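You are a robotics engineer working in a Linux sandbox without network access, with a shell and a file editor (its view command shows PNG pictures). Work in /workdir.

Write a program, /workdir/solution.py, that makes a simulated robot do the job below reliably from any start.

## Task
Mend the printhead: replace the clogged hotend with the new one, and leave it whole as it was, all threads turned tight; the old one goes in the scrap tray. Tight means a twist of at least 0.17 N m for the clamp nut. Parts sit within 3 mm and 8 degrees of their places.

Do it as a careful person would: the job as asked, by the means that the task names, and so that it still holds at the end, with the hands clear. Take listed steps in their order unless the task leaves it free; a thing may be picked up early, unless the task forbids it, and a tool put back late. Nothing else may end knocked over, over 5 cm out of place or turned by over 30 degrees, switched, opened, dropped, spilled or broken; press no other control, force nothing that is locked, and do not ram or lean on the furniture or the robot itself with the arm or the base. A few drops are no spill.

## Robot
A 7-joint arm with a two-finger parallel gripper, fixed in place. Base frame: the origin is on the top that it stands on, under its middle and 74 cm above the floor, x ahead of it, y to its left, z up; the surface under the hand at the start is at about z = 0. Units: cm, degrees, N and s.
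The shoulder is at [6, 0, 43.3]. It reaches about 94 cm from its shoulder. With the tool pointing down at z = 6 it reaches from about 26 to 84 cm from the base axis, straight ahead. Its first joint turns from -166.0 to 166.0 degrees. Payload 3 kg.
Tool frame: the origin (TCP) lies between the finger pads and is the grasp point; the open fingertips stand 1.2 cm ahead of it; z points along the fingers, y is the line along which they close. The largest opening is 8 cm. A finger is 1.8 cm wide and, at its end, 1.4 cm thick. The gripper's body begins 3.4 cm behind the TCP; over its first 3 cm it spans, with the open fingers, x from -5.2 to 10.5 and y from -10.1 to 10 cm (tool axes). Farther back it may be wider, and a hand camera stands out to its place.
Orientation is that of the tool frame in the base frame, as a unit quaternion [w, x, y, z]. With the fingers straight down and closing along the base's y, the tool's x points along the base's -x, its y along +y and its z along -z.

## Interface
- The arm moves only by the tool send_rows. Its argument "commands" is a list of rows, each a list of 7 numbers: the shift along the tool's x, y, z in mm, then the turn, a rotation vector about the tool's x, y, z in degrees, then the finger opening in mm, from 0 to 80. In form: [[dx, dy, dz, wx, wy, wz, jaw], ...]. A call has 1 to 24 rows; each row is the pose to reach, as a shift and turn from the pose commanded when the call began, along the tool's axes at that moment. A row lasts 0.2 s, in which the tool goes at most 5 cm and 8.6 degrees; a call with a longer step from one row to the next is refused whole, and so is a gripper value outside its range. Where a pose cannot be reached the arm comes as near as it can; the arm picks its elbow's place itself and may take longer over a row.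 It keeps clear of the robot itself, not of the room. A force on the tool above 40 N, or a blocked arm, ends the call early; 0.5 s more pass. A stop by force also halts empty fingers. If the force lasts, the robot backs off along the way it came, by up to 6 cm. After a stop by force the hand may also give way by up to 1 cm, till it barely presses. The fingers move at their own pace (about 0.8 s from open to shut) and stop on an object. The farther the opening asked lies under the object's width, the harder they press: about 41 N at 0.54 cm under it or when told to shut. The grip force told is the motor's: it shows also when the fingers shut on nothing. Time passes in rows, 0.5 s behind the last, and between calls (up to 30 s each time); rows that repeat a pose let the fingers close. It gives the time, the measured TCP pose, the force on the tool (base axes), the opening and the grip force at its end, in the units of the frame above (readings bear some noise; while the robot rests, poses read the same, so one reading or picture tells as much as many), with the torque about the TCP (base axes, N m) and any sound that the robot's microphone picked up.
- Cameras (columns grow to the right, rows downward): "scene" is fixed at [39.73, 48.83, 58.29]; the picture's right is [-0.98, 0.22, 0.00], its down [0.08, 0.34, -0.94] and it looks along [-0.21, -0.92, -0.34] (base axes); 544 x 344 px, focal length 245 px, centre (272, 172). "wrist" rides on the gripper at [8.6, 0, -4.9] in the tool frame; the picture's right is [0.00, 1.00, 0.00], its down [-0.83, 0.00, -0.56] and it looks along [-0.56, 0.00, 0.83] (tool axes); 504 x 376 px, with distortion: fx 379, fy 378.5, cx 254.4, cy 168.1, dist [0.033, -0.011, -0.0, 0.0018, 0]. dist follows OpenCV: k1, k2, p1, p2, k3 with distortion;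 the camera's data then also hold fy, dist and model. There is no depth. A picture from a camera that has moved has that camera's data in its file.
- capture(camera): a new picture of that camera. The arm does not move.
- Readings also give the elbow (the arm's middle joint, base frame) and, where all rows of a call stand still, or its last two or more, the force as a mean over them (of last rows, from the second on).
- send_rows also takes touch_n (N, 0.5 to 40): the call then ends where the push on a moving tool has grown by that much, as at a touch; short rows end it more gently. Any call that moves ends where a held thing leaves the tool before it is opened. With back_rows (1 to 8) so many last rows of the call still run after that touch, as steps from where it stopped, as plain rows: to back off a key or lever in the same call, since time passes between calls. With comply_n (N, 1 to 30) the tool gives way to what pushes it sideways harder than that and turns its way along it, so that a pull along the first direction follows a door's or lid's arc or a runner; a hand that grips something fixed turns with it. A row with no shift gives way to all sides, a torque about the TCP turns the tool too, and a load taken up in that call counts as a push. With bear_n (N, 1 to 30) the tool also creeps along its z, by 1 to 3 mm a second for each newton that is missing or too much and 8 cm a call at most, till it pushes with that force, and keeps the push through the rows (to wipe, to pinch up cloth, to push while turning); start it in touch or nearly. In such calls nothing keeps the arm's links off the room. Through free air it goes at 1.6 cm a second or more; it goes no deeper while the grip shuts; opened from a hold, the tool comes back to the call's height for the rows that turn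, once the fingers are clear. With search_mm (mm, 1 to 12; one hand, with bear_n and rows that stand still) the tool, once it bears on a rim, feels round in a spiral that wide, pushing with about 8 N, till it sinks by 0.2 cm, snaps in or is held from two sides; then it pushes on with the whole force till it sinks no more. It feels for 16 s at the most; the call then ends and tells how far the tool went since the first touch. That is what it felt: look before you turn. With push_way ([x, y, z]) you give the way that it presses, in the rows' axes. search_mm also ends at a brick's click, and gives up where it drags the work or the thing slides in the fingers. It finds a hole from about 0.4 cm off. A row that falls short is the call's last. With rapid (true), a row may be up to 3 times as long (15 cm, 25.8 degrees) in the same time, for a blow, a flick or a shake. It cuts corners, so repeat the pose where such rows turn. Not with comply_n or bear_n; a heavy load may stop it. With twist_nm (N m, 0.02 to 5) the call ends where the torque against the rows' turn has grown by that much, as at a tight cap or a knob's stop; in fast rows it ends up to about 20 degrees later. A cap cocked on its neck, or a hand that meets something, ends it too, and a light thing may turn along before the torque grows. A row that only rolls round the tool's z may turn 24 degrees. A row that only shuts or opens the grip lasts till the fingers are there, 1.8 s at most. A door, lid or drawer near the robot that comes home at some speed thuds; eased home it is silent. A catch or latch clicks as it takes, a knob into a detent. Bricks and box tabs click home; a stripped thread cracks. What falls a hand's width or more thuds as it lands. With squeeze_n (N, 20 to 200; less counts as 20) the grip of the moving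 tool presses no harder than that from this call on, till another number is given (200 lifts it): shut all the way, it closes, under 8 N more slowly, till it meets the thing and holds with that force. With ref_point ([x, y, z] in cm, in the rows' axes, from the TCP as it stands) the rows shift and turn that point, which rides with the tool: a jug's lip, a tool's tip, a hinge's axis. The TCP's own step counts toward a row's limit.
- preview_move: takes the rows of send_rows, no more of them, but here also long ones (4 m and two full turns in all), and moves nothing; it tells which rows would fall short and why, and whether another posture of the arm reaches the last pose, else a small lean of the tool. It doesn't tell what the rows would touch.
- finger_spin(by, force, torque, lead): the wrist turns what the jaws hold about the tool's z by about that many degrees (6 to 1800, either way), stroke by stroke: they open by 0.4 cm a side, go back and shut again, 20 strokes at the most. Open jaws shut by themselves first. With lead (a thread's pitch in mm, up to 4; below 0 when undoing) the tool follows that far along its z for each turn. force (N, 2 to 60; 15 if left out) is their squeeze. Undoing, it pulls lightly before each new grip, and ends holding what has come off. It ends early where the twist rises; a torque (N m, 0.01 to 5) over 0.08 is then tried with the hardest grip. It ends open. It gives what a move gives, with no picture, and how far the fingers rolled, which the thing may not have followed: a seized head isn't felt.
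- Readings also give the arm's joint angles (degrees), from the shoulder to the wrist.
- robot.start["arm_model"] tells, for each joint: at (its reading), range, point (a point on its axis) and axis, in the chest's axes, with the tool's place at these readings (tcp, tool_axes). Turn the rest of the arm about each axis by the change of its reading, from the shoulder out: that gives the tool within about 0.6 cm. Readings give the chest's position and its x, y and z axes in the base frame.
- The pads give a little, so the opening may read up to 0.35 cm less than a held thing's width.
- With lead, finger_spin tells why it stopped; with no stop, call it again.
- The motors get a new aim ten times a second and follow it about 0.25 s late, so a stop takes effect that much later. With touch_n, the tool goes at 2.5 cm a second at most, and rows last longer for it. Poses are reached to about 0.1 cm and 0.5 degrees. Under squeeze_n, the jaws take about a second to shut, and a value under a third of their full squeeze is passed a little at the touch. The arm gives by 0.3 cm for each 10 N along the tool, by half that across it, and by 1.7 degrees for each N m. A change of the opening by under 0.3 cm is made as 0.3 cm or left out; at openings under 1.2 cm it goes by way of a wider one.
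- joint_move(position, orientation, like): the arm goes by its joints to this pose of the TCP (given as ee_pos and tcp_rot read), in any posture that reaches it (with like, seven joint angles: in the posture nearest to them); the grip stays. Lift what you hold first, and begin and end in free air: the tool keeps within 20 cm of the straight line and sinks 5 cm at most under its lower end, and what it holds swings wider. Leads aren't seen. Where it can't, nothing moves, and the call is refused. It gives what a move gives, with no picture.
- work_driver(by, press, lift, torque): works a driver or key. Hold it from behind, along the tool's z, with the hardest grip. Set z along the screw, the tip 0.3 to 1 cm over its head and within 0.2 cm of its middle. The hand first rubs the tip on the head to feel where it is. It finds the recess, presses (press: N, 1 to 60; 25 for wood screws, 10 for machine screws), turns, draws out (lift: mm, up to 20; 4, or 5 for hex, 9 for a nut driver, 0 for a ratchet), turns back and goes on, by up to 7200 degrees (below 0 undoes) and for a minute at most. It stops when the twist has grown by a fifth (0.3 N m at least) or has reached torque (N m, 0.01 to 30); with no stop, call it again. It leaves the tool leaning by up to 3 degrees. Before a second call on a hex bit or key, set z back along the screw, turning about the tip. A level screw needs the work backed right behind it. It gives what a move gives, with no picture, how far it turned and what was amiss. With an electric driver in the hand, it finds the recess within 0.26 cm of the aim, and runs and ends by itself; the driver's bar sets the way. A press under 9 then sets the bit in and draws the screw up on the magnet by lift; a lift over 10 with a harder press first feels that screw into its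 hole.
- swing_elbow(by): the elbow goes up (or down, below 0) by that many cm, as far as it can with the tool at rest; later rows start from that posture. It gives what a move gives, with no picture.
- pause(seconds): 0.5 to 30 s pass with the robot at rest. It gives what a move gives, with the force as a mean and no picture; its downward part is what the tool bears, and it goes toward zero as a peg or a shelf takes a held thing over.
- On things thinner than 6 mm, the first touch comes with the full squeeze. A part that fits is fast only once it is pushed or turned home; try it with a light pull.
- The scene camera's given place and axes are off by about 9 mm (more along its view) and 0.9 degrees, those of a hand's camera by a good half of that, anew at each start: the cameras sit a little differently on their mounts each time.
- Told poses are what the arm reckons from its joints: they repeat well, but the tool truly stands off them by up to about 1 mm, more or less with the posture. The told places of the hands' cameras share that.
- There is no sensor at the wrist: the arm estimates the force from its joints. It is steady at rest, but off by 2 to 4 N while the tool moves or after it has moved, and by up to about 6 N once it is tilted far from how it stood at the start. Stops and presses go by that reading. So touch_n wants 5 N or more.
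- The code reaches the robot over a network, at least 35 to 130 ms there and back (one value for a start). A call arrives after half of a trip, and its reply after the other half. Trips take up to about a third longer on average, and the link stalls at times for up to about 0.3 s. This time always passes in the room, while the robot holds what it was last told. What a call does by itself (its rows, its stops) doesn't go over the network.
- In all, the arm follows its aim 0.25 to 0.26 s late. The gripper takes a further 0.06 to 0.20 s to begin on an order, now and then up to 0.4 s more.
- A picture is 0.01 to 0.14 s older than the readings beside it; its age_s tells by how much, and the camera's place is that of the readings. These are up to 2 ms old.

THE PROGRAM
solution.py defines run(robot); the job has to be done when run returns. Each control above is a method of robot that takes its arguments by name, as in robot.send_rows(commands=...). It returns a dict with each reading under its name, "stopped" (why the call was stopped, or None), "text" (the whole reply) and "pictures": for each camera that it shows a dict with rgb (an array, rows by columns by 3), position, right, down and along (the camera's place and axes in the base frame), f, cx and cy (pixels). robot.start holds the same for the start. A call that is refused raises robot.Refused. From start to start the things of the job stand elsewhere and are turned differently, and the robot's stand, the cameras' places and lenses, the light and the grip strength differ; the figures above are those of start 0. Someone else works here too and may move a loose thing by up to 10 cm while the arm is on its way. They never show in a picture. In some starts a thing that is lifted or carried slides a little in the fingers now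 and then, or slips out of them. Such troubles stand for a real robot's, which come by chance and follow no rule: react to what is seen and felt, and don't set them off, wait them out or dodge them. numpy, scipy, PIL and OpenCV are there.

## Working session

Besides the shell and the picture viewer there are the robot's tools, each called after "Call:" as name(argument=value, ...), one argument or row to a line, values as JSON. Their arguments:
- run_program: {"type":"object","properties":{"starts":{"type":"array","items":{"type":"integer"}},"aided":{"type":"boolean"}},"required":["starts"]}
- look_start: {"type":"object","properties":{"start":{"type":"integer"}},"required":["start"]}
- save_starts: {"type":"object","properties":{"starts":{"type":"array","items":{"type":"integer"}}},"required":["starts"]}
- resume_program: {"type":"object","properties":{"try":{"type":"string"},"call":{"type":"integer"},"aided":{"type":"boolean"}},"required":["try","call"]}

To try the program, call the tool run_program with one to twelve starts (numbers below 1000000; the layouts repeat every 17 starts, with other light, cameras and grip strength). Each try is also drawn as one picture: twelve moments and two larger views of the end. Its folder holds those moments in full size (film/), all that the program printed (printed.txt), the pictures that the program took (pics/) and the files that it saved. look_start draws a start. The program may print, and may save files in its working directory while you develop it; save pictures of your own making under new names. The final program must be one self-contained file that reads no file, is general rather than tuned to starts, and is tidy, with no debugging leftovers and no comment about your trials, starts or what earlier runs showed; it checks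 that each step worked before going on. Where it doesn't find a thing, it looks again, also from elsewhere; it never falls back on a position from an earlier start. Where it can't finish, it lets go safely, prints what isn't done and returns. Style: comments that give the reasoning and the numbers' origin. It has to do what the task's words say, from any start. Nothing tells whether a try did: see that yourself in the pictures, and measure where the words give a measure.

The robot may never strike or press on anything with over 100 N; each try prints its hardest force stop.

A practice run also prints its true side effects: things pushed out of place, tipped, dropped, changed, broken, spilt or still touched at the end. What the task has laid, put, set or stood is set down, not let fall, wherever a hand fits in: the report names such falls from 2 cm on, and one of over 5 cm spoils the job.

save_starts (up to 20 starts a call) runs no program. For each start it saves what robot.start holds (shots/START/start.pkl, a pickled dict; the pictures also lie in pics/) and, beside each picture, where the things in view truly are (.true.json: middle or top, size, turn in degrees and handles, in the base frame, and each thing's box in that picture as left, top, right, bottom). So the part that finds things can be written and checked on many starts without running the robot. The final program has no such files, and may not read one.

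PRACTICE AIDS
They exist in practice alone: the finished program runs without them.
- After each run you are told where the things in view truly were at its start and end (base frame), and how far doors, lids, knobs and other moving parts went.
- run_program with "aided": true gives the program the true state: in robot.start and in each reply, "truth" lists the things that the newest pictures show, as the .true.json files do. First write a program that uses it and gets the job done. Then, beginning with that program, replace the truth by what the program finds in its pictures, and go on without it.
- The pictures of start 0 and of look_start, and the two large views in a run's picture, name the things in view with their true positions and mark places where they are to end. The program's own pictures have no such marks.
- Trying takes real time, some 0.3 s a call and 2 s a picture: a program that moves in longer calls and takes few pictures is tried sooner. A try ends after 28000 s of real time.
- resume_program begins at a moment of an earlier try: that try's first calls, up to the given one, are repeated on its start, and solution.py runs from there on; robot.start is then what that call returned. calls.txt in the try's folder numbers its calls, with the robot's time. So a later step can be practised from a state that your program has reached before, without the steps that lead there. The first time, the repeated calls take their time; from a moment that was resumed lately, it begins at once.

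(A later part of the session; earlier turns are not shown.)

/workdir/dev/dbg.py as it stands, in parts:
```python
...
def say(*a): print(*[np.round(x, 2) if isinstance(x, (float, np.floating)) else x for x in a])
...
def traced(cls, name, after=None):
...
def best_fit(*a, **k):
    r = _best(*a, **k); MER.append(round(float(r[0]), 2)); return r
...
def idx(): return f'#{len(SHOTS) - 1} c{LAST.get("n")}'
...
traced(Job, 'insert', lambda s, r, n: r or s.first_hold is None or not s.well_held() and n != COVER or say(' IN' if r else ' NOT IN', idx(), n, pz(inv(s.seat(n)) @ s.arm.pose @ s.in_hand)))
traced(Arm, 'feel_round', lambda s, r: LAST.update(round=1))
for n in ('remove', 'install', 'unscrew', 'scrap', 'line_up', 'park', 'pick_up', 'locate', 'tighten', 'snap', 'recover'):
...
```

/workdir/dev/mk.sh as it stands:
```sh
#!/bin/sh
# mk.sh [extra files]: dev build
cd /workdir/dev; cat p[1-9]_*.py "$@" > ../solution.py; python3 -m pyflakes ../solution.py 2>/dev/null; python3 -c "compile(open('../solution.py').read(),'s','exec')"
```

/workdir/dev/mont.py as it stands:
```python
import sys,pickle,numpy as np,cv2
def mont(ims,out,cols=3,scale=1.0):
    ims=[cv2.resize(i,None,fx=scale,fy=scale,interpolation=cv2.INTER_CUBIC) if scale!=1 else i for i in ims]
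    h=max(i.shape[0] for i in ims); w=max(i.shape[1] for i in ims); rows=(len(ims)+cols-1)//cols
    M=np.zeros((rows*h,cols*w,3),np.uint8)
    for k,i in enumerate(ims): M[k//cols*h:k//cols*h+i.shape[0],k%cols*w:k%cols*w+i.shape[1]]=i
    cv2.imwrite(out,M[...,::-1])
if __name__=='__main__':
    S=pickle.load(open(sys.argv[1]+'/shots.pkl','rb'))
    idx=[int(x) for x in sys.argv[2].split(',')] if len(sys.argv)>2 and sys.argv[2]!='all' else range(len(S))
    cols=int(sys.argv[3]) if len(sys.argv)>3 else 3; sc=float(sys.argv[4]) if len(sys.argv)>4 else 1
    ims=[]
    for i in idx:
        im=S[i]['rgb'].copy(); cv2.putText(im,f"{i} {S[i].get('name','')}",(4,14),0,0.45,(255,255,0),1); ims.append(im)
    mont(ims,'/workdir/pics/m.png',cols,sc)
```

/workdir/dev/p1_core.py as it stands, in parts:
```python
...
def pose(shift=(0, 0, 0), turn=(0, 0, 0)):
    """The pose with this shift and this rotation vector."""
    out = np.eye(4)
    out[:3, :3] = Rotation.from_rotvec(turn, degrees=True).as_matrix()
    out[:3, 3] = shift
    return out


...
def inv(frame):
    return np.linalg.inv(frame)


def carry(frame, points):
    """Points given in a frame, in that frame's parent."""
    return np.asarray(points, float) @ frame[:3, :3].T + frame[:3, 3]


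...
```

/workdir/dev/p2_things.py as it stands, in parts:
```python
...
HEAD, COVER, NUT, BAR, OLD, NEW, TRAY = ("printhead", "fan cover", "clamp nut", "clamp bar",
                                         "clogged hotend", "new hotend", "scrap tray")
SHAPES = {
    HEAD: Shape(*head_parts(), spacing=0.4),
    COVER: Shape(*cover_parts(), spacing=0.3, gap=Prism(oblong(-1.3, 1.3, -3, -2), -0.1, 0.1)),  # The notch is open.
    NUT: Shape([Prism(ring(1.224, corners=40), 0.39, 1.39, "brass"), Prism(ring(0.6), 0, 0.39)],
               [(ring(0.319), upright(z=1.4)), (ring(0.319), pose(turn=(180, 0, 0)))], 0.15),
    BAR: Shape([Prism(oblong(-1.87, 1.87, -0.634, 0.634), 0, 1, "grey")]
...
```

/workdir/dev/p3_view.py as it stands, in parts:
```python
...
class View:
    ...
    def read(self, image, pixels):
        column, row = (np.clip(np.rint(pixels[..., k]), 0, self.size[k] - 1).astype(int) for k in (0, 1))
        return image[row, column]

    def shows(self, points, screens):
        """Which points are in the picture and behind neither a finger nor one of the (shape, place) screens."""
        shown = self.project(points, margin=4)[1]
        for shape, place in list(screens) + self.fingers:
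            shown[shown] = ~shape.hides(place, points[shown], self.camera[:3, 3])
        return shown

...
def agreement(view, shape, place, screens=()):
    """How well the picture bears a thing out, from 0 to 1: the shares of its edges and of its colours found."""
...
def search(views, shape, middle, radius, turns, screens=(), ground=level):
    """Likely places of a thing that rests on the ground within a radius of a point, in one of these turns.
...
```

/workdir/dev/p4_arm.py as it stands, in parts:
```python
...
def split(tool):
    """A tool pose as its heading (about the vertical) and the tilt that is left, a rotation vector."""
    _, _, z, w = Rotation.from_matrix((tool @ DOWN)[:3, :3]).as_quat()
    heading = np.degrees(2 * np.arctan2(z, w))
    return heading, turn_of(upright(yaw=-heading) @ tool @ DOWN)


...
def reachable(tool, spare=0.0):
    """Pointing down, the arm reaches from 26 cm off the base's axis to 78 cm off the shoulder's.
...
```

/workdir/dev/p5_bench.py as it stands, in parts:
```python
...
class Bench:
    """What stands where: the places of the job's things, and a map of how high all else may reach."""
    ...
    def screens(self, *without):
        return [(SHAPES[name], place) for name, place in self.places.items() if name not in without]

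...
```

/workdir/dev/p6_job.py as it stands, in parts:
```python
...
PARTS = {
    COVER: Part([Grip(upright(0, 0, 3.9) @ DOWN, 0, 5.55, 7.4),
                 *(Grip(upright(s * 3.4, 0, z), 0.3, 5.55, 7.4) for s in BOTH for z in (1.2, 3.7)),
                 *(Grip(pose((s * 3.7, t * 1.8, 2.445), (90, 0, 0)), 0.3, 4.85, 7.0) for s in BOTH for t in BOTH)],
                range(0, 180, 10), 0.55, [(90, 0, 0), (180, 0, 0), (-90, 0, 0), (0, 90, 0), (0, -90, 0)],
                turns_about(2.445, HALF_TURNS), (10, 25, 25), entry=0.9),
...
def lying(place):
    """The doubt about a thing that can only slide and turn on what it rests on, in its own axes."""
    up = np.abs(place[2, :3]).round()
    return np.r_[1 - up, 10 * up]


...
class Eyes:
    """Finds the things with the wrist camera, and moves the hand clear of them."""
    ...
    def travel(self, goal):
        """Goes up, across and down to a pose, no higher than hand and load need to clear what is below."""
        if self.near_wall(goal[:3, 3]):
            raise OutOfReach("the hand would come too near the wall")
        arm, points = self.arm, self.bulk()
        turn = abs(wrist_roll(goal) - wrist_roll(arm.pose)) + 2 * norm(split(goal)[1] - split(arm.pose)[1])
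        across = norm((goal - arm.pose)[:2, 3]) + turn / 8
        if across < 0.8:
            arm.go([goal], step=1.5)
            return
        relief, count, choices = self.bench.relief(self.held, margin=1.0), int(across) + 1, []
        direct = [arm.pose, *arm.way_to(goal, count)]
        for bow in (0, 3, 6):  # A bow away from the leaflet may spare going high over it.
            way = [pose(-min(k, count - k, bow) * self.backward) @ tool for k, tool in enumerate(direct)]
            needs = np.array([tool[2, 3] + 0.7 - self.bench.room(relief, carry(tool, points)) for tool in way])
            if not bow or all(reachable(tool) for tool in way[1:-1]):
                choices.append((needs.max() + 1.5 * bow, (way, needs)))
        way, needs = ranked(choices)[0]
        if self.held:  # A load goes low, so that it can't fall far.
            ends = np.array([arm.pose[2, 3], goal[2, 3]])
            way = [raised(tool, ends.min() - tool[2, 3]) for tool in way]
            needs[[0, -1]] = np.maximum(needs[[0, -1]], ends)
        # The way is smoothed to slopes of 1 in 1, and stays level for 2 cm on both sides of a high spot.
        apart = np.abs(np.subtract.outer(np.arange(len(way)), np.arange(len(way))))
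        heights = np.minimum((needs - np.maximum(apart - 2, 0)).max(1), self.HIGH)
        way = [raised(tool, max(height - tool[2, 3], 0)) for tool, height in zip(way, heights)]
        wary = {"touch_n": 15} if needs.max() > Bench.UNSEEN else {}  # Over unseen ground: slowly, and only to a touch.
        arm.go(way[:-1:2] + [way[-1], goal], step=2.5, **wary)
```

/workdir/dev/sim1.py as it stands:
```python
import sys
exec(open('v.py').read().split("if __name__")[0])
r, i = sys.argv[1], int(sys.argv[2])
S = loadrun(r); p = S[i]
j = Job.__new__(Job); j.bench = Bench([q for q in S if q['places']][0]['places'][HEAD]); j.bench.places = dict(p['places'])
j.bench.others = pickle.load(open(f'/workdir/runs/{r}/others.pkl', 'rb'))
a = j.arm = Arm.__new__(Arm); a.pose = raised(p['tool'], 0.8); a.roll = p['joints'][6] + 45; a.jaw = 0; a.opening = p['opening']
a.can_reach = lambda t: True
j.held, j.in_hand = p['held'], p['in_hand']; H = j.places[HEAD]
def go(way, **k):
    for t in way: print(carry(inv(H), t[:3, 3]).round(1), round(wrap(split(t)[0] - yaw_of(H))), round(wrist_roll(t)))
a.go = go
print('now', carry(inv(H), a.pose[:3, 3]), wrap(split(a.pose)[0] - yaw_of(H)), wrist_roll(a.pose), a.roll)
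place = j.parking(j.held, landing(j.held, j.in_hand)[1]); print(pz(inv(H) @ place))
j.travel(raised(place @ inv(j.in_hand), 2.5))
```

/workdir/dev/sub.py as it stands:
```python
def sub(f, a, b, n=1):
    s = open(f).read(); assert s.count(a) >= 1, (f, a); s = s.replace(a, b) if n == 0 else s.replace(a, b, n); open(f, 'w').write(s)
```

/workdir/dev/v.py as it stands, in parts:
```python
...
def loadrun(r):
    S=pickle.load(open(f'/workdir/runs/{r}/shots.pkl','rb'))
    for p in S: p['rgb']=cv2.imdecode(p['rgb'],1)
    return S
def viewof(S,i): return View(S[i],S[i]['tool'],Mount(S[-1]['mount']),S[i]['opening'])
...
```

View /workdir/pics/m.png

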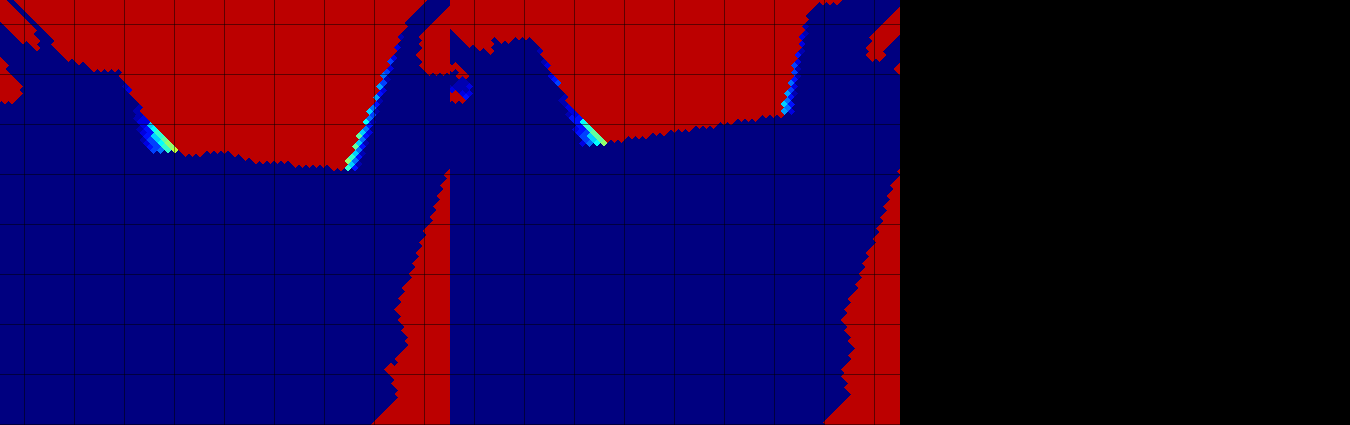

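```bash
cd /workdir/dev && python3 - <<'EOF'
from sub import sub
sub('p6_job.py', "if not bow or all(reachable(tool) for tool in way[1:-1]):", "if all(reachable(tool) or not reachable(other) for tool, other in zip(way, direct)):")
sub('dbg.py', "traced(Arm, 'feel_round',", """_travel = Eyes.travel
def travel(self, goal):
    go = self.arm.go
    def g(way, **k):
        top = max(t[2, 3] for t in way)
        if self.held and top > 13.5 and top > max(goal[2, 3], self.arm.pose[2, 3]) + 1: say(' HIGH', idx(), TAG[1], TAG[-1], top)
        return go(way, **k)
    self.arm.go = g
    try: _travel(self, goal)
    finally: self.arm.__dict__.pop('go', None)
Eyes.travel = travel
traced(Arm, 'feel_round',""")
EOF
python3 sim1.py 037_start125 12 | awk 'NR<3 || NR%2'; ./mk.sh dbg.py slip.py
```

```text
now [2.6  0.94 8.42] -149.76448214562993 165.96374361332948 -148.3
[120.1 -20.    0.1   0.2  -0.6  30. ]
[2.6 0.9 8.4] -150 166
[ 3.8 -2.4  8.1] -172 -169
[ 4.9 -2.7  8.1] 167 -148
[ 6.1 -3.   5.2] 145 -126
[ 7.2 -3.4  5.2] 123 -105
[ 8.3 -3.7  5. ] 101 -83
[ 9.5 -4.1  5. ] 79 -61
[10.6 -4.5  3.9] 57 -40
[11.7 -2.9  3.9] 35 -21
[12.  -2.   3.9] 30 -17
```

Call:
run_program(
  starts=[119,123,125,126,128,129,130,131,132,133,134,135],
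  aided=true,
)

```text
start 119: the program ran to its end; ended at 977 s after 321 calls; force stops 0; side effects: none; picture: runs/038_start119/film.png
truly, at the start (base frame, cm): new hotend middle [42.4, -30.0, 1.1], turned -142.0 degrees; fan cover middle [55.0, -32.0, 5.1], turned 180.0 degrees; clogged hotend middle [55.0, -30.4, 3.3], turned 180.0 degrees; scrap tray top [84.0, -34.0, 0.4], turned 180.0 degrees; printhead leaflet middle [61.9, -54.9, 13.3], turned -173.0 degrees
truly, at the end (base frame, cm): new hotend middle [55.0, -30.4, 3.4], turned -19.0 degrees; fan cover middle [55.0, -32.0, 5.1], turned -180.0 degrees; clogged hotend middle [81.9, -33.4, 1.5], turned 66.0 degrees; scrap tray top [84.0, -34.0, 0.4], turned 180.0 degrees; printhead leaflet middle [61.9, -54.9, 13.3], turned -173.0 degrees; scrap tray middle [84.0, -34.0, 1.3], turned 180.0 degrees
plan ['install:hotn', 'remove:barc']
survey [ 55.02 -31.97] 179.92 new [12.6 -2.   0.  37.9] tray [-28.8   2.1   0.    0.1]
SLIP remove:barc at [-3.9  0.6  8.5] 
 INSPECT #21 c85 clamp bar True 2 0.57 [-2.  -2.3  4.3] [0.3 0.  1. ] ok
 GRIP #21 c90 clamp bar True 1.36 lean [ 0. -6. -0.] [2.6 0.  0.7] 3.0
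 INSPECT #24 c104 clamp bar True 3 0.58 [-16.   -6.    0.5] [0. 0. 1.] ok
SLIP install:hotn at [ 3.4 -1.1  8.8] 
 INSPECT #39 c157 new hotend True 2 0.64 [20.2  1.4  1.3] [ 0.6 -0.1  0.8] ok
 GRIP #39 c163 new hotend True 2.08 lean [-0. -0.  0.] [0.  0.4 1.1] 3.8
 DOWN install:hotn #39 c169 0.52
 INSPECT #42 c181 new hotend True 3 0.63 [ 20.4 -21.4   1.1] [-0.  0.  1.] ok
 there #50 c207 clamp bar False [0.0] [-16.1  -6.    0.   -0.6]
 there #51 c209 clamp bar False [0.0] [-16.1  -6.    0.   -0.6]
 FIND #51 c209 clamp bar True [0.0, 0.53, 0.53] [-13.    1.3   0.    9.2]
 HIGH #54 c219 install:barc line_up:barc 27.24
 HELD #55 c222 clamp bar hand [ 3.3  0.3 -0.2  0.  -0.2 -0. ] first [-0.1  0.1 -0.2  0.  -0.2 -0. ]
 HELD #56 c224 clamp bar hand [ 3.3  0.4 -0.2  0.  -0.2 -0. ] first [-0.1  0.1 -0.2  0.  -0.2 -0. ]
 DOWN install:barc #56 c229 0.22
 seated #63 c254 clamp bar True [0.66, 0.76]
 seated #68 c275 clamp nut True [0.56, 0.65]
 HELD #69 c280 clamp nut hand [-2.  -0.1  0.5 -0.  -0.3 -0. ] first [-0.1  0.   0.5  0.  -0.3  0. ]
The new hotend is in, the clamp is tight, the cover is on and the old hotend lies in the tray.
twist [32.5 51.2]

start 123: the program ran to its end; ended at 960 s after 293 calls; force stops 0; side effects: none; picture: runs/038_start123/film.png
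truly, at the start (base frame, cm): new hotend middle [21.7, 36.8, 1.1], turned -59.0 degrees; fan cover middle [27.0, 50.0, 5.1], turned -90.0 degrees; clogged hotend middle [25.4, 50.0, 3.3], turned -90.0 degrees; scrap tray top [29.0, 79.0, 0.4], turned -90.0 degrees
truly, at the end (base frame, cm): new hotend middle [25.3, 49.9, 3.3], turned 92.0 degrees; fan cover middle [27.0, 50.0, 5.1], turned -90.0 degrees; clogged hotend middle [28.5, 77.2, 1.5], turned 161.0 degrees; scrap tray top [29.0, 79.1, 0.4], turned -90.0 degrees; printhead leaflet middle [55.2, 56.5, 13.3], turned -94.0 degrees; scrap tray middle [29.0, 79.1, 1.3], turned -90.0 degrees
plan ['remove:barc', 'install:hotn']
survey [26.88 50.02] -89.76 new [13.2 -5.2  0.  30.9] tray [ -28.7    2.1    0.  -180. ]
SLIP remove:barc at [-7.9  1.8  7.4] 
 INSPECT #18 c75 clamp bar True 16 0.64 [-9.9  3.6  0.7] [-0.  -0.9  0.3] TRUE [-9.9  3.8  0.5] tilt 180 vs 70
 INSPECT #21 c82 clamp bar True 2 0.54 [-9.9  3.7  0.5] [-0.  0.  1.] ok
 GRIP #23 c90 clamp bar True 1.39 lean [ -0. -12.  -0.] [-2.6  0.   0.7] 3.0
SLIP install:hotn at [ 4.3 -2.4  8.6] 
 INSPECT #39 c152 new hotend True 2 0.54 [ 9.5 -0.5  1.1] [-0.  0.  1.] ok
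 GRIP #41 c162 new hotend True 2.03 lean [-12.  -0.  -0.] [0.  0.4 1.1] 3.8
 DOWN install:hotn #41 c168 0.23
 INSPECT #44 c177 new hotend True 3 0.63 [16.2 -3.9  1.1] [-0.  0.  1.] ok
 there #52 c205 clamp bar False [0.0] [-18.   -8.    0.   91.3]
 there #53 c207 clamp bar False [0.0] [-18.   -8.    0.   91.3]
 FIND #53 c207 clamp bar True [0.0, 0.75, 0.76] [-19.3 -15.7   0.   89.7]
The new hotend is in, the clamp is tight, the cover is on and the old hotend lies in the tray.
twist [43.5 69.7]

start 125: the program ran to its end; ended at 774 s after 234 calls; force stops 0; side effects: none; picture: runs/038_start125/film.png
truly, at the start (base frame, cm): new hotend middle [37.2, 5.8, 1.1], turned -117.0 degrees; fan cover middle [54.4, 16.3, 5.1], turned -135.0 degrees; clogged hotend middle [53.3, 17.4, 3.3], turned -135.0 degrees; scrap tray top [76.4, 35.4, 0.4], turned -135.0 degrees; printhead leaflet middle [65.6, -3.8, 13.3], turned -140.0 degrees
truly, at the end (base frame, cm): new hotend middle [53.3, 17.4, 3.3], turned -135.0 degrees; clamp bar middle [55.2, 15.6, 4.8], turned -135.0 degrees; clamp nut middle [56.1, 19.3, 2.9], turned 57.0 degrees; fan cover middle [40.3, 30.4, 2.9], turned -135.0 degrees; clogged hotend middle [75.4, 34.9, 1.5], turned 71.0 degrees; scrap tray top [76.4, 35.4, 0.4], turned -135.0 degrees; printhead leaflet middle [65.6, -3.8, 13.3], turned -140.0 degrees; scrap tray middle [76.4, 35.4, 1.3], turned -135.0 degrees
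plan ['remove:nutc', 'install:nutc']
survey [54.41 16.24] -134.95 new [19.6 -4.8  0.  17.2] tray [ -28.7    2.1    0.  -179.8]
SLIP remove:nutc at [ 6.3 -3.1  5.3] 
 INSPECT #18 c66 clamp nut True 2 0.48 [ 9.5 -1.7  0.7] [ 0.  0. -1.] 
 GRIP #18 c71 clamp nut True 2.39 lean [ 0. 24.  0.] [0.   0.   0.89] 3.12
 HIGH #18 c76 remove:nutc park 15.51
 DOWN remove:nutc #18 c79 -0.9
 INSPECT #21 c88 clamp nut True 3 0.51 [-16.3 -15.7   1.2] [ 1.  0. -0.] ok
 GRIP #21 c94 clamp nut True 2.34 lean [ 0. 30.  0.] [0.   0.   0.89] 4.0
 DOWN remove:nutc #21 c99 -1.02
 INSPECT #24 c107 clamp nut True 3 0.64 [-20.  -17.9   0.7] [-0.  0.  1.] ok
 seated #44 c189 clamp bar True [0.63, 0.75]
SLIP install:nutc at [-1.  -0.7  8. ] 
 INSPECT #50 c208 clamp nut True 16 0.56 [-3.3 -0.7  3.1] [-0.   0.4  0.9] TRUE [-3.3 -1.   2.9] tilt 0 vs 23
 INSPECT #53 c215 clamp nut True 2 0.63 [-3.3 -1.   2.8] [ 0. -0.  1.] ok
 INSPECT #56 c221 clamp nut True 3 0.59 [-3.3 -1.   2.9] [-0.  0.  1.] ok
 INSPECT #59 c228 clamp nut True 3 0.59 [-3.3 -0.9  2.8] [-0.  0.  1.] ok
Stopped, because the clamp nut can't be picked up. Not done: put in the clamp nut; put in the fan cover.
twist [37.8 66. ]

start 126: the program ran to its end; ended at 864 s after 263 calls; force stops 0; side effects: none; picture: runs/038_start126/film.png
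truly, at the start (base frame, cm): new hotend middle [43.7, 12.0, 1.1], turned -122.0 degrees; fan cover middle [58.0, 19.8, 5.1], turned -135.0 degrees; clogged hotend middle [56.8, 21.0, 3.3], turned -135.0 degrees; scrap tray top [79.9, 38.9, 0.4], turned -135.0 degrees
truly, at the end (base frame, cm): new hotend middle [56.8, 20.9, 3.3], turned 135.0 degrees; fan cover middle [58.0, 19.8, 5.1], turned -135.0 degrees; clogged hotend middle [78.9, 38.4, 1.5], turned 111.0 degrees; scrap tray top [79.9, 38.9, 0.4], turned -135.0 degrees; printhead leaflet middle [74.5, 0.4, 13.3], turned -149.0 degrees; scrap tray middle [79.9, 38.9, 1.3], turned -135.0 degrees
plan ['install:hotn', 'remove:hotc']
survey [57.94 19.84] -134.91 new [15.6 -4.5  0.  13.4] tray [ -28.8    2.1    0.  -179.8]
 HELD #18 c82 clogged hotend hand [-1.2 -0.  -0.  -0.   0.   0. ] first [-0.  0. -0.  0.  0. -0.]
SLIP remove:hotc at [-8.   0.1  6.9] 
 INSPECT #24 c101 clogged hotend True 2 0.53 [-9.5  0.8  1.4] [-0.  -0.2  1. ] ok
 GRIP #24 c106 clogged hotend True 2.05 lean [-0.  0.  0.] [0.  0.4 1.1] 3.6
SLIP install:hotn at [ 5.8 -2.1  8.6] 
 INSPECT #37 c149 new hotend True 2 0.6 [10.1 -3.1  1.1] [-0.  0.  1.] ok
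 there #43 c173 clamp bar False [0.47] [-14.5   0.7   0.   39.4]
 FIND #43 c173 clamp bar True [0.47, 0.79, 0.79] [-15.4  -0.    0.   41.9]
The new hotend is in, the clamp is tight, the cover is on and the old hotend lies in the tray.
twist [39.4 63.1]

start 128: the program ran to its end; ended at 1110 s after 343 calls; force stops 0; side effects: none; picture: runs/038_start128/film.png
truly, at the start (base frame, cm): new hotend middle [35.0, -9.3, 1.1], turned -163.0 degrees; fan cover middle [47.4, 9.2, 5.1], turned -135.0 degrees; clogged hotend middle [46.2, 10.4, 3.3], turned -135.0 degrees; scrap tray top [69.3, 28.3, 0.4], turned -135.0 degrees
truly, at the end (base frame, cm): new hotend middle [46.2, 10.4, 3.3], turned -135.0 degrees; fan cover middle [47.4, 9.2, 5.1], turned -135.0 degrees; clogged hotend middle [69.2, 28.2, 1.5], turned -110.0 degrees; scrap tray top [69.3, 28.3, 0.4], turned -135.0 degrees; printhead leaflet middle [58.7, -12.8, 13.3], turned -130.0 degrees; scrap tray middle [69.3, 28.3, 1.3], turned -135.0 degrees
plan ['remove:barc', 'install:covf']
survey [47.34  9.22] -134.89 new [ 21.9   4.4   0.  -29. ] tray [ -28.9    2.1    0.  -179.7]
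SLIP remove:barc at [-5.4  0.   7.6] 
 INSPECT #21 c95 clamp bar True 2 0.45 [-3.4 -1.7  4. ] [0.3 0.  1. ] ok
 GRIP #21 c100 clamp bar True 1.36 lean [ 0.  0. -0.] [2.6 0.  0.7] 3.0
 INSPECT #24 c115 clamp bar True 3 0.57 [-18.2 -12.    0.5] [-0.  0.  1.] ok
  STOP install:barc c168 [51.68, 30.99, 2.7] [-1.1, -0.6, -1.4] stopped in row 6: the held thing left the tool; the commande
 INSPECT #44 c185 clamp bar True 2 0.53 [-18.1 -12.1   0.5] [-0.  0.  1.] ok
SLIP install:covf at [-0.8 -3.5 11. ] 
 INSPECT #65 c264 fan cover True 2 0.8 [ -1.1 -20.5   3. ] [ 0.  0. -1.] ok
 GRIP #65 c269 fan cover True 5.61 lean [-0. 24. -0.] [3.4 0.  1.2] 7.4
  PREVIEW 1 park (row 9: joint 2, 7 at its end (1 is at the shoulder); short by 1.2 cm 
 DOWN install:covf #65 c277 -0.86
 INSPECT #68 c290 fan cover True 3 0.71 [ -8.  -20.1   4.6] [ 1.  0. -0.] ok
 GRIP #68 c296 fan cover True 5.61 lean [ 0. 24.  0.] [3.4 0.  3.7] 7.4
 INSPECT #71 c310 fan cover True 3 0.76 [ -6.  -20.1   3. ] [-0.  0.  1.] ok
The new hotend is in, the clamp is tight, the cover is on and the old hotend lies in the tray.
twist [47.5 73.7]

start 129: the program ran to its end; ended at 847 s after 271 calls; force stops 0; side effects: none; picture: runs/038_start129/film.png
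truly, at the start (base frame, cm): new hotend middle [28.4, 4.9, 1.1], turned -155.0 degrees; fan cover middle [47.4, 9.2, 5.1], turned -135.0 degrees; clogged hotend middle [46.2, 10.4, 3.3], turned -135.0 degrees; scrap tray top [69.3, 28.3, 0.4], turned -135.0 degrees; printhead leaflet middle [62.9, -6.8, 13.3], turned -138.0 degrees
truly, at the end (base frame, cm): new hotend middle [46.2, 10.3, 3.3], turned -134.0 degrees; fan cover middle [47.4, 9.2, 5.1], turned -135.0 degrees; clogged hotend middle [69.3, 28.2, 1.5], turned -111.0 degrees; scrap tray top [69.3, 28.3, 0.4], turned -135.0 degrees; printhead leaflet middle [62.9, -6.8, 13.3], turned -138.0 degrees; scrap tray middle [69.3, 28.3, 1.3], turned -135.0 degrees
plan ['remove:nutc', 'remove:covf']
survey [47.36  9.23] -135.01 new [ 16.5 -10.4   0.  -20.5] tray [ -28.9    2.1    0.  -179.9]
SLIP remove:covf at [ -2.4 -11.8   6.4] 
 INSPECT #14 c48 fan cover True 2 0.74 [ -2.2 -11.8   3. ] [-0.  0.  1.] ok
SLIP remove:nutc at [11.7 -1.2  4. ] 
 INSPECT #27 c102 clamp nut True 2 0.72 [10.  -0.9  0.7] [-0.  0.  1.] ok
 there #29 c107 clamp nut False [0.01] [10.1 -0.9  0.   0. ]
 there #30 c109 clamp nut False [0.0] [10.1 -0.9  0.   0. ]
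 FIND #30 c109 clamp nut True [0.0, 0.73, 0.73] [12.5 -9.2  0.   0. ]
The new hotend is in, the clamp is tight, the cover is on and the old hotend lies in the tray.
twist [ 35.9 136.9]

start 130: the program ran to its end; ended at 668 s after 216 calls; force stops 0; side effects: head nut on the floor; picture: runs/038_start130/film.png
truly, at the start (base frame, cm): new hotend middle [11.2, -30.4, 1.1], turned 172.0 degrees; fan cover middle [16.3, -47.4, 5.1], turned 135.0 degrees; clogged hotend middle [17.4, -46.2, 3.3], turned 135.0 degrees; scrap tray top [35.4, -69.3, 0.4], turned 135.0 degrees; scrap tray middle [35.4, -69.3, 1.3], turned 135.0 degrees; printhead leaflet middle [-2.0, -74.3, 13.3], turned 134.0 degrees
truly, at the end (base frame, cm): new hotend middle [17.5, -46.2, 3.3], turned 135.0 degrees; clamp bar middle [15.6, -48.1, 4.6], turned 135.0 degrees; fan cover middle [31.9, -34.6, 2.9], turned 165.0 degrees; clogged hotend middle [35.1, -69.1, 1.5], turned 113.0 degrees; scrap tray top [35.4, -69.3, 0.4], turned 135.0 degrees
plan ['remove:nutc', 'install:nutc']
survey [ 16.29 -47.35] 135.13 new [15.6 -8.5  0.  37.5] tray [-28.7   2.1   0.    0.3]
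SLIP remove:nutc at [6.7 2.6 5.4] 
 INSPECT #18 c69 clamp nut True 2 0.61 [14.9  2.2  0.7] [0. 0. 1.] ok
SLIP install:nutc at [2.6 1.1 8.6] 
  HEARD c175 thud 0.9
 INSPECT #47 c183 clamp nut False 16 0.09 [2.6 1.  7.7] [0. 0. 1.] 
Stopped, because the clamp nut is nowhere to be seen. Not done: put in the clamp nut; put in the fan cover.
twist [31.8 58.4]

start 131: the program ran to its end; ended at 904 s after 276 calls; force stops 0; side effects: none; picture: runs/038_start131/film.png
truly, at the start (base frame, cm): new hotend middle [3.2, -33.1, 1.1], turned 125.0 degrees; fan cover middle [9.2, -47.4, 5.1], turned 135.0 degrees; clogged hotend middle [10.4, -46.2, 3.3], turned 135.0 degrees; scrap tray top [28.3, -69.3, 0.4], turned 135.0 degrees; printhead leaflet middle [-1.8, -72.7, 13.3], turned 151.0 degrees; test cube middle [-43.1, -43.1, 1.3], turned 155.0 degrees; test cube middle [-45.3, -36.8, 1.3], turned -160.0 degrees
truly, at the end (base frame, cm): new hotend middle [10.3, -46.2, 3.3], turned 137.0 degrees; fan cover middle [9.2, -47.4, 5.1], turned 135.0 degrees; clogged hotend middle [28.1, -69.1, 1.5], turned 153.0 degrees; scrap tray top [28.3, -69.4, 0.4], turned 135.0 degrees; printhead leaflet middle [-1.8, -72.7, 13.3], turned 151.0 degrees; scrap tray middle [28.3, -69.4, 1.3], turned 135.0 degrees
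plan ['remove:nutc', 'install:barc']
survey [  9.18 -47.29] 135.25 new [ 14.4  -5.8   0.  -10.2] tray [-28.7   2.1   0.    0.4]
SLIP remove:nutc at [6.2 2.3 6. ] 
 INSPECT #18 c65 clamp nut True 2 0.76 [5.1 2.  3.6] [ 0. -0.  1.] ok
 HELD #19 c71 clamp nut hand [ 0.8  0.2 -1.1  0.  -0.2  0. ] first [-0.6  0.  -1.1  0.  -0.2  0. ]
SLIP install:barc at [-7.3 -0.6  7.6] 
 INSPECT #44 c169 clamp bar True 2 0.55 [-9.5 -0.9  0.5] [-0.  0.  1.] ok
 GRIP #47 c181 clamp bar True 1.35 lean [  0. -12.  -0.] [-2.6  0.   0.7] 3.0
 HELD #60 c244 clamp nut hand [-1.6  0.2 -0.1  0.   0.1  0. ] first [-0.6  0.  -0.1 -0.   0.1  0. ]
The new hotend is in, the clamp is tight, the cover is on and the old hotend lies in the tray.
twist [25.4 58.9]

start 132: the program ran to its end; ended at 955 s after 309 calls; force stops 0; side effects: none; picture: runs/038_start132/film.png
truly, at the start (base frame, cm): new hotend middle [35.8, 24.2, 1.1], turned -80.0 degrees; fan cover middle [32.0, 45.0, 5.1], turned -90.0 degrees; clogged hotend middle [30.4, 45.0, 3.3], turned -90.0 degrees; scrap tray top [34.0, 74.0, 0.4], turned -90.0 degrees; printhead leaflet middle [60.9, 48.5, 13.3], turned -95.0 degrees; test cube middle [66.0, 5.0, 1.3], turned -70.0 degrees; test cube middle [63.0, -1.0, 1.3], turned -25.0 degrees
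truly, at the end (base frame, cm): new hotend middle [30.4, 45.0, 3.3], turned -90.0 degrees; fan cover middle [32.0, 45.0, 5.1], turned -90.0 degrees; clogged hotend middle [33.6, 73.0, 1.5], turned 162.0 degrees; scrap tray top [34.0, 74.0, 0.4], turned -90.0 degrees; printhead leaflet middle [60.9, 48.5, 13.3], turned -95.0 degrees; scrap tray middle [34.0, 74.0, 1.3], turned -90.0 degrees
plan ['remove:nutc', 'install:covf']
survey [31.96 45.05] -89.35 new [20.8  3.8  0.   9.4] tray [ -28.7    2.2    0.  -180. ]
SLIP remove:nutc at [7.1 2.8 5.6] 
 INSPECT #18 c68 clamp nut True 2 0.55 [11.   2.5  0.7] [-0. -0. -1.] ok
 GRIP #18 c74 clamp nut True 2.37 lean [-0. 30. -0.] [0.   0.   0.89] 4.0
  PREVIEW 1 park (row 6: joint 2, 7 at its end (1 is at the shoulder); short by 0.5 cm 
  PREVIEW 1 park (row 8: the arm would meet the robot's body; short by 0.5 cm and 4.0 d
  PREVIEW 1 park (row 8: the arm would meet the robot's body; short by 1.7 cm and 12.0 
  PREVIEW 1 park (row 8: joint 2, 7 at its end (1 is at the shoulder); short by 2.1 cm 
 DOWN remove:nutc #18 c105 -1.0
 INSPECT #21 c117 clamp nut True 3 0.53 [-18.7 -12.1   1.2] [ 1.  0. -0.] ok
 GRIP #21 c123 clamp nut True 2.37 lean [ -0. -48.  -0.] [0.   0.   0.89] 4.0
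 DOWN remove:nutc #21 c128 -1.01
 INSPECT #24 c136 clamp nut True 3 0.67 [-19.9 -18.1   0.7] [-0.  0.  1.] ok
SLIP install:covf at [ -1.1 -10.7   7.3] 
 INSPECT #59 c274 fan cover True 2 0.74 [ -0.3 -12.1   3. ] [-0.  0.  1.] ok
The new hotend is in, the clamp is tight, the cover is on and the old hotend lies in the tray.
twist [42.8 69.8]

start 133: the program ran to its end; ended at 1071 s after 328 calls; force stops 0; side effects: none; picture: runs/038_start133/film.png
truly, at the start (base frame, cm): new hotend middle [17.1, 42.3, 1.1], turned -56.0 degrees; fan cover middle [32.0, 50.0, 5.1], turned -90.0 degrees; clogged hotend middle [30.4, 50.0, 3.3], turned -90.0 degrees; scrap tray top [34.0, 79.0, 0.4], turned -90.0 degrees; printhead leaflet middle [60.8, 46.8, 13.3], turned -86.0 degrees
truly, at the end (base frame, cm): new hotend middle [30.3, 50.0, 3.3], turned -90.0 degrees; fan cover middle [32.0, 50.0, 5.1], turned -90.0 degrees; clogged hotend middle [33.6, 77.7, 1.5], turned 167.0 degrees; scrap tray top [34.0, 79.0, 0.4], turned -90.0 degrees; printhead leaflet middle [60.8, 46.8, 13.3], turned -86.0 degrees; scrap tray middle [34.0, 79.0, 1.3], turned -90.0 degrees
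plan ['install:covf', 'remove:barc']
survey [32.06 50.12] -89.98 new [  -2.9   36.4    0.  -173.2] tray [ -28.7    2.2    0.  -179.6]
SLIP remove:barc at [-14.5   2.    4.2] 
 INSPECT #21 c82 clamp bar True 2 0.63 [-11.9   2.    0.5] [-0.  0.  1.] ok
  STOP remove:barc c92 [33.92, 62.65, 3.96] [-0.7, 0.4, -1.6] stopped in row 12: the held thing left the tool; the command
 INSPECT #30 c109 clamp bar True 2 0.57 [-11.6   1.7   0.5] [-0.  0.  1.] ok
 DOWN remove:barc #33 c123 0.31
 there #41 c154 new hotend False [0.0] [  -3.    36.4    0.  -173.1]
 FIND #41 c154 new hotend False [0.51, 0.0, 0.0] 
 INSPECT #41 c154 new hotend False 16 0.0 [-3.  36.4  1.1] [0. 0. 1.] TRUE [  7.8 -15.    1.1] tilt 90 vs 0
 INSPECT #49 c171 new hotend True 3 0.59 [  7.8 -15.    1.1] [-0.  0.  1.] ok
 GRIP #50 c177 new hotend True 2.07 lean [-12.  -0.   0.] [0.  0.4 1.1] 3.8
 DOWN install:hotn #50 c183 0.22
 INSPECT #53 c191 new hotend True 3 0.61 [16.1 -4.   1.1] [-0.  0.  1.] ok
SLIP install:covf at [ -0.9 -10.7   7.5] 
 INSPECT #78 c289 fan cover True 2 0.68 [ -1.3 -11.7   3. ] [-0.  0.  1.] ok
The new hotend is in, the clamp is tight, the cover is on and the old hotend lies in the tray.
twist [42.7 66.9]

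start 134: the program ran to its end; ended at 952 s after 306 calls; force stops 0; side effects: none; picture: runs/038_start134/film.png
truly, at the start (base frame, cm): new hotend middle [22.4, -22.8, 1.1], turned 166.0 degrees; fan cover middle [40.0, -27.0, 5.1], turned 180.0 degrees; scrap tray top [69.0, -29.0, 0.4], turned 180.0 degrees; printhead leaflet middle [44.9, -56.9, 13.3], turned 173.0 degrees; test cube middle [0.0, -61.0, 1.3], turned -160.0 degrees; test cube middle [-6.0, -58.0, 1.3], turned -115.0 degrees
truly, at the end (base frame, cm): new hotend middle [40.0, -25.4, 3.3], turned 180.0 degrees; fan cover middle [40.0, -27.0, 5.1], turned -180.0 degrees; clogged hotend middle [68.8, -29.1, 1.5], turned -160.0 degrees; scrap tray top [69.0, -29.0, 0.4], turned -180.0 degrees; printhead leaflet middle [44.9, -56.9, 13.3], turned 173.0 degrees; scrap tray middle [69.0, -29.0, 1.3], turned -180.0 degrees
plan ['install:barc', 'remove:nutc']
survey [ 39.99 -26.92] 179.99 new [ 17.6  -4.1   0.  -13.8] tray [-28.7   2.2   0.    0.1]
  STOP remove:covf/park/go c33 [40.42, -9.29, 6.45] [-0.6, -1.0, -0.2] stopped in row 14: the held thing left the tool; the command
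 INSPECT #14 c50 fan cover True 2 0.72 [ -1.2 -17.6   3. ] [0. 0. 1.] ok
SLIP remove:nutc at [8.4 0.6 5. ] 
 INSPECT #27 c101 clamp nut True 2 0.69 [8.8 0.5 0.7] [0. 0. 1.] ok
SLIP install:barc at [-11.    0.6   5.5] 
 INSPECT #55 c207 clamp bar True 2 0.62 [-13.2  -0.    0.5] [0. 0. 1.] ok
 there #63 c234 clamp nut False [0.0] [12.1  4.   0.   0. ]
 there #64 c236 clamp nut False [0.0] [12.1  4.   0.   0. ]
 FIND #64 c236 clamp nut True [0.0, 0.7, 0.69] [14.9  8.2  0.  -0. ]
 HIGH #67 c246 install:nutc line_up:nutc 27.3
The new hotend is in, the clamp is tight, the cover is on and the old hotend lies in the tray.
twist [40.3 67.1]

start 135: the program ran to its end; ended at 1007 s after 324 calls; force stops 0; side effects: none; picture: runs/038_start135/film.png
truly, at the start (base frame, cm): new hotend middle [49.5, 9.4, 1.1], turned -159.0 degrees; fan cover middle [61.5, 16.3, 5.1], turned -135.0 degrees; clogged hotend middle [60.3, 17.4, 3.3], turned -135.0 degrees; scrap tray top [83.4, 35.4, 0.4], turned -135.0 degrees
truly, at the end (base frame, cm): new hotend middle [60.3, 17.4, 3.3], turned 145.0 degrees; fan cover middle [61.5, 16.3, 5.1], turned -135.0 degrees; clogged hotend middle [82.1, 34.1, 1.5], turned 112.0 degrees; scrap tray top [83.5, 35.4, 0.4], turned -135.0 degrees; printhead leaflet middle [82.1, 1.6, 13.3], turned -147.0 degrees; scrap tray middle [83.5, 35.4, 1.3], turned -135.0 degrees
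plan ['install:covf', 'install:hotn']
survey [61.53 16.29] -134.9 new [ 13.4  -3.7   0.  -24.4] tray [-28.6   2.2   0.  180. ]
SLIP install:hotn at [ 5.8 -1.8  8.4] 
 INSPECT #31 c125 new hotend True 2 0.56 [11.6 -1.7  1.1] [-0.  0.  1.] ok
 GRIP #33 c134 new hotend True 2.08 lean [-0. 24. -0.] [0.  0.4 1.1] 3.8
 DOWN install:hotn #33 c140 0.21
 HELD #37 c156 new hotend hand [ 1.2  0.  -0.4 -0.   0.1 -0. ] first [-0.   0.  -0.4  0.   0.1 -0. ]
SLIP install:covf at [-0.6 -3.8 11. ] 
 INSPECT #60 c245 fan cover True 2 0.71 [  3.3 -15.1   2.8] [ 0. -0. -1.] ok
 GRIP #60 c251 fan cover True 5.6 lean [-0. 24.  0.] [3.4 0.  1.2] 7.4
 DOWN install:covf #60 c258 -0.93
 INSPECT #63 c267 fan cover True 3 0.63 [  1.9 -20.    4.6] [ 1.  0. -0.] ok
 GRIP #63 c273 fan cover True 5.6 lean [-0. 24.  0.] [3.4 0.  3.7] 7.4
 INSPECT #66 c290 fan cover True 3 0.69 [  6.1 -20.    3. ] [-0.  0.  1.] ok
The new hotend is in, the clamp is tight, the cover is on and the old hotend lies in the tray.
twist [38.1 60.3]
```

```bash
cd /workdir/dev && cat > sv.py <<'EOF'
import sys
exec(open('v.py').read().split("if __name__")[0])
r = sys.argv[1]; S = loadrun(r)
first = [i for i, q in enumerate(S) if q['places']][0]
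H = S[first]['places'][HEAD]
views = [viewof(S, i) for i in range(first - 6, first)]
b = Bench(H); shape, part, screens = SHAPES[NEW], PARTS[NEW], b.screens(NEW)
for view in views:
    guesses = search([view], shape, H[:3, 3], 45, part.upright, screens)
    merit, place = best_fit([view], shape, guesses, lying(np.eye(4)), screens)
    if place is None: print(None); continue
    showing = [o for o in views if o is view or o.shows(carry(place, shape.corners), screens).mean() > 0.9]
    m2, p2 = best_fit(showing, shape, [place], lying(place), screens)
    print(round(merit, 2), carry(inv(H), place[:3, 3]).round(1), len(showing), round(m2, 2), [np.round(agreement(v, shape, p2, screens), 2) for v in showing])
EOF
python3 sv.py 038_start133; python3 v.py 038_start133:1,2,3,4,5,6 3 0.9
```

```text
0.44 [  7.4 -15.   -0. ] 3 0.43 [array([0.6, 0.7]), array([0.64, 0.62]), array([0.54, 0.66])]
0.39 [-0.8 35.5 -0. ] 2 0.29 [array([0.43, 0.37]), array([0.58, 0.54])]
None
0.45 [  7.7 -14.9  -0. ] 3 0.43 [array([0.59, 0.7 ]), array([0.64, 0.61]), array([0.54, 0.67])]
0.46 [  7.9 -14.7  -0. ] 3 0.42 [array([0.59, 0.67]), array([0.57, 0.61]), array([0.57, 0.68])]
None
```

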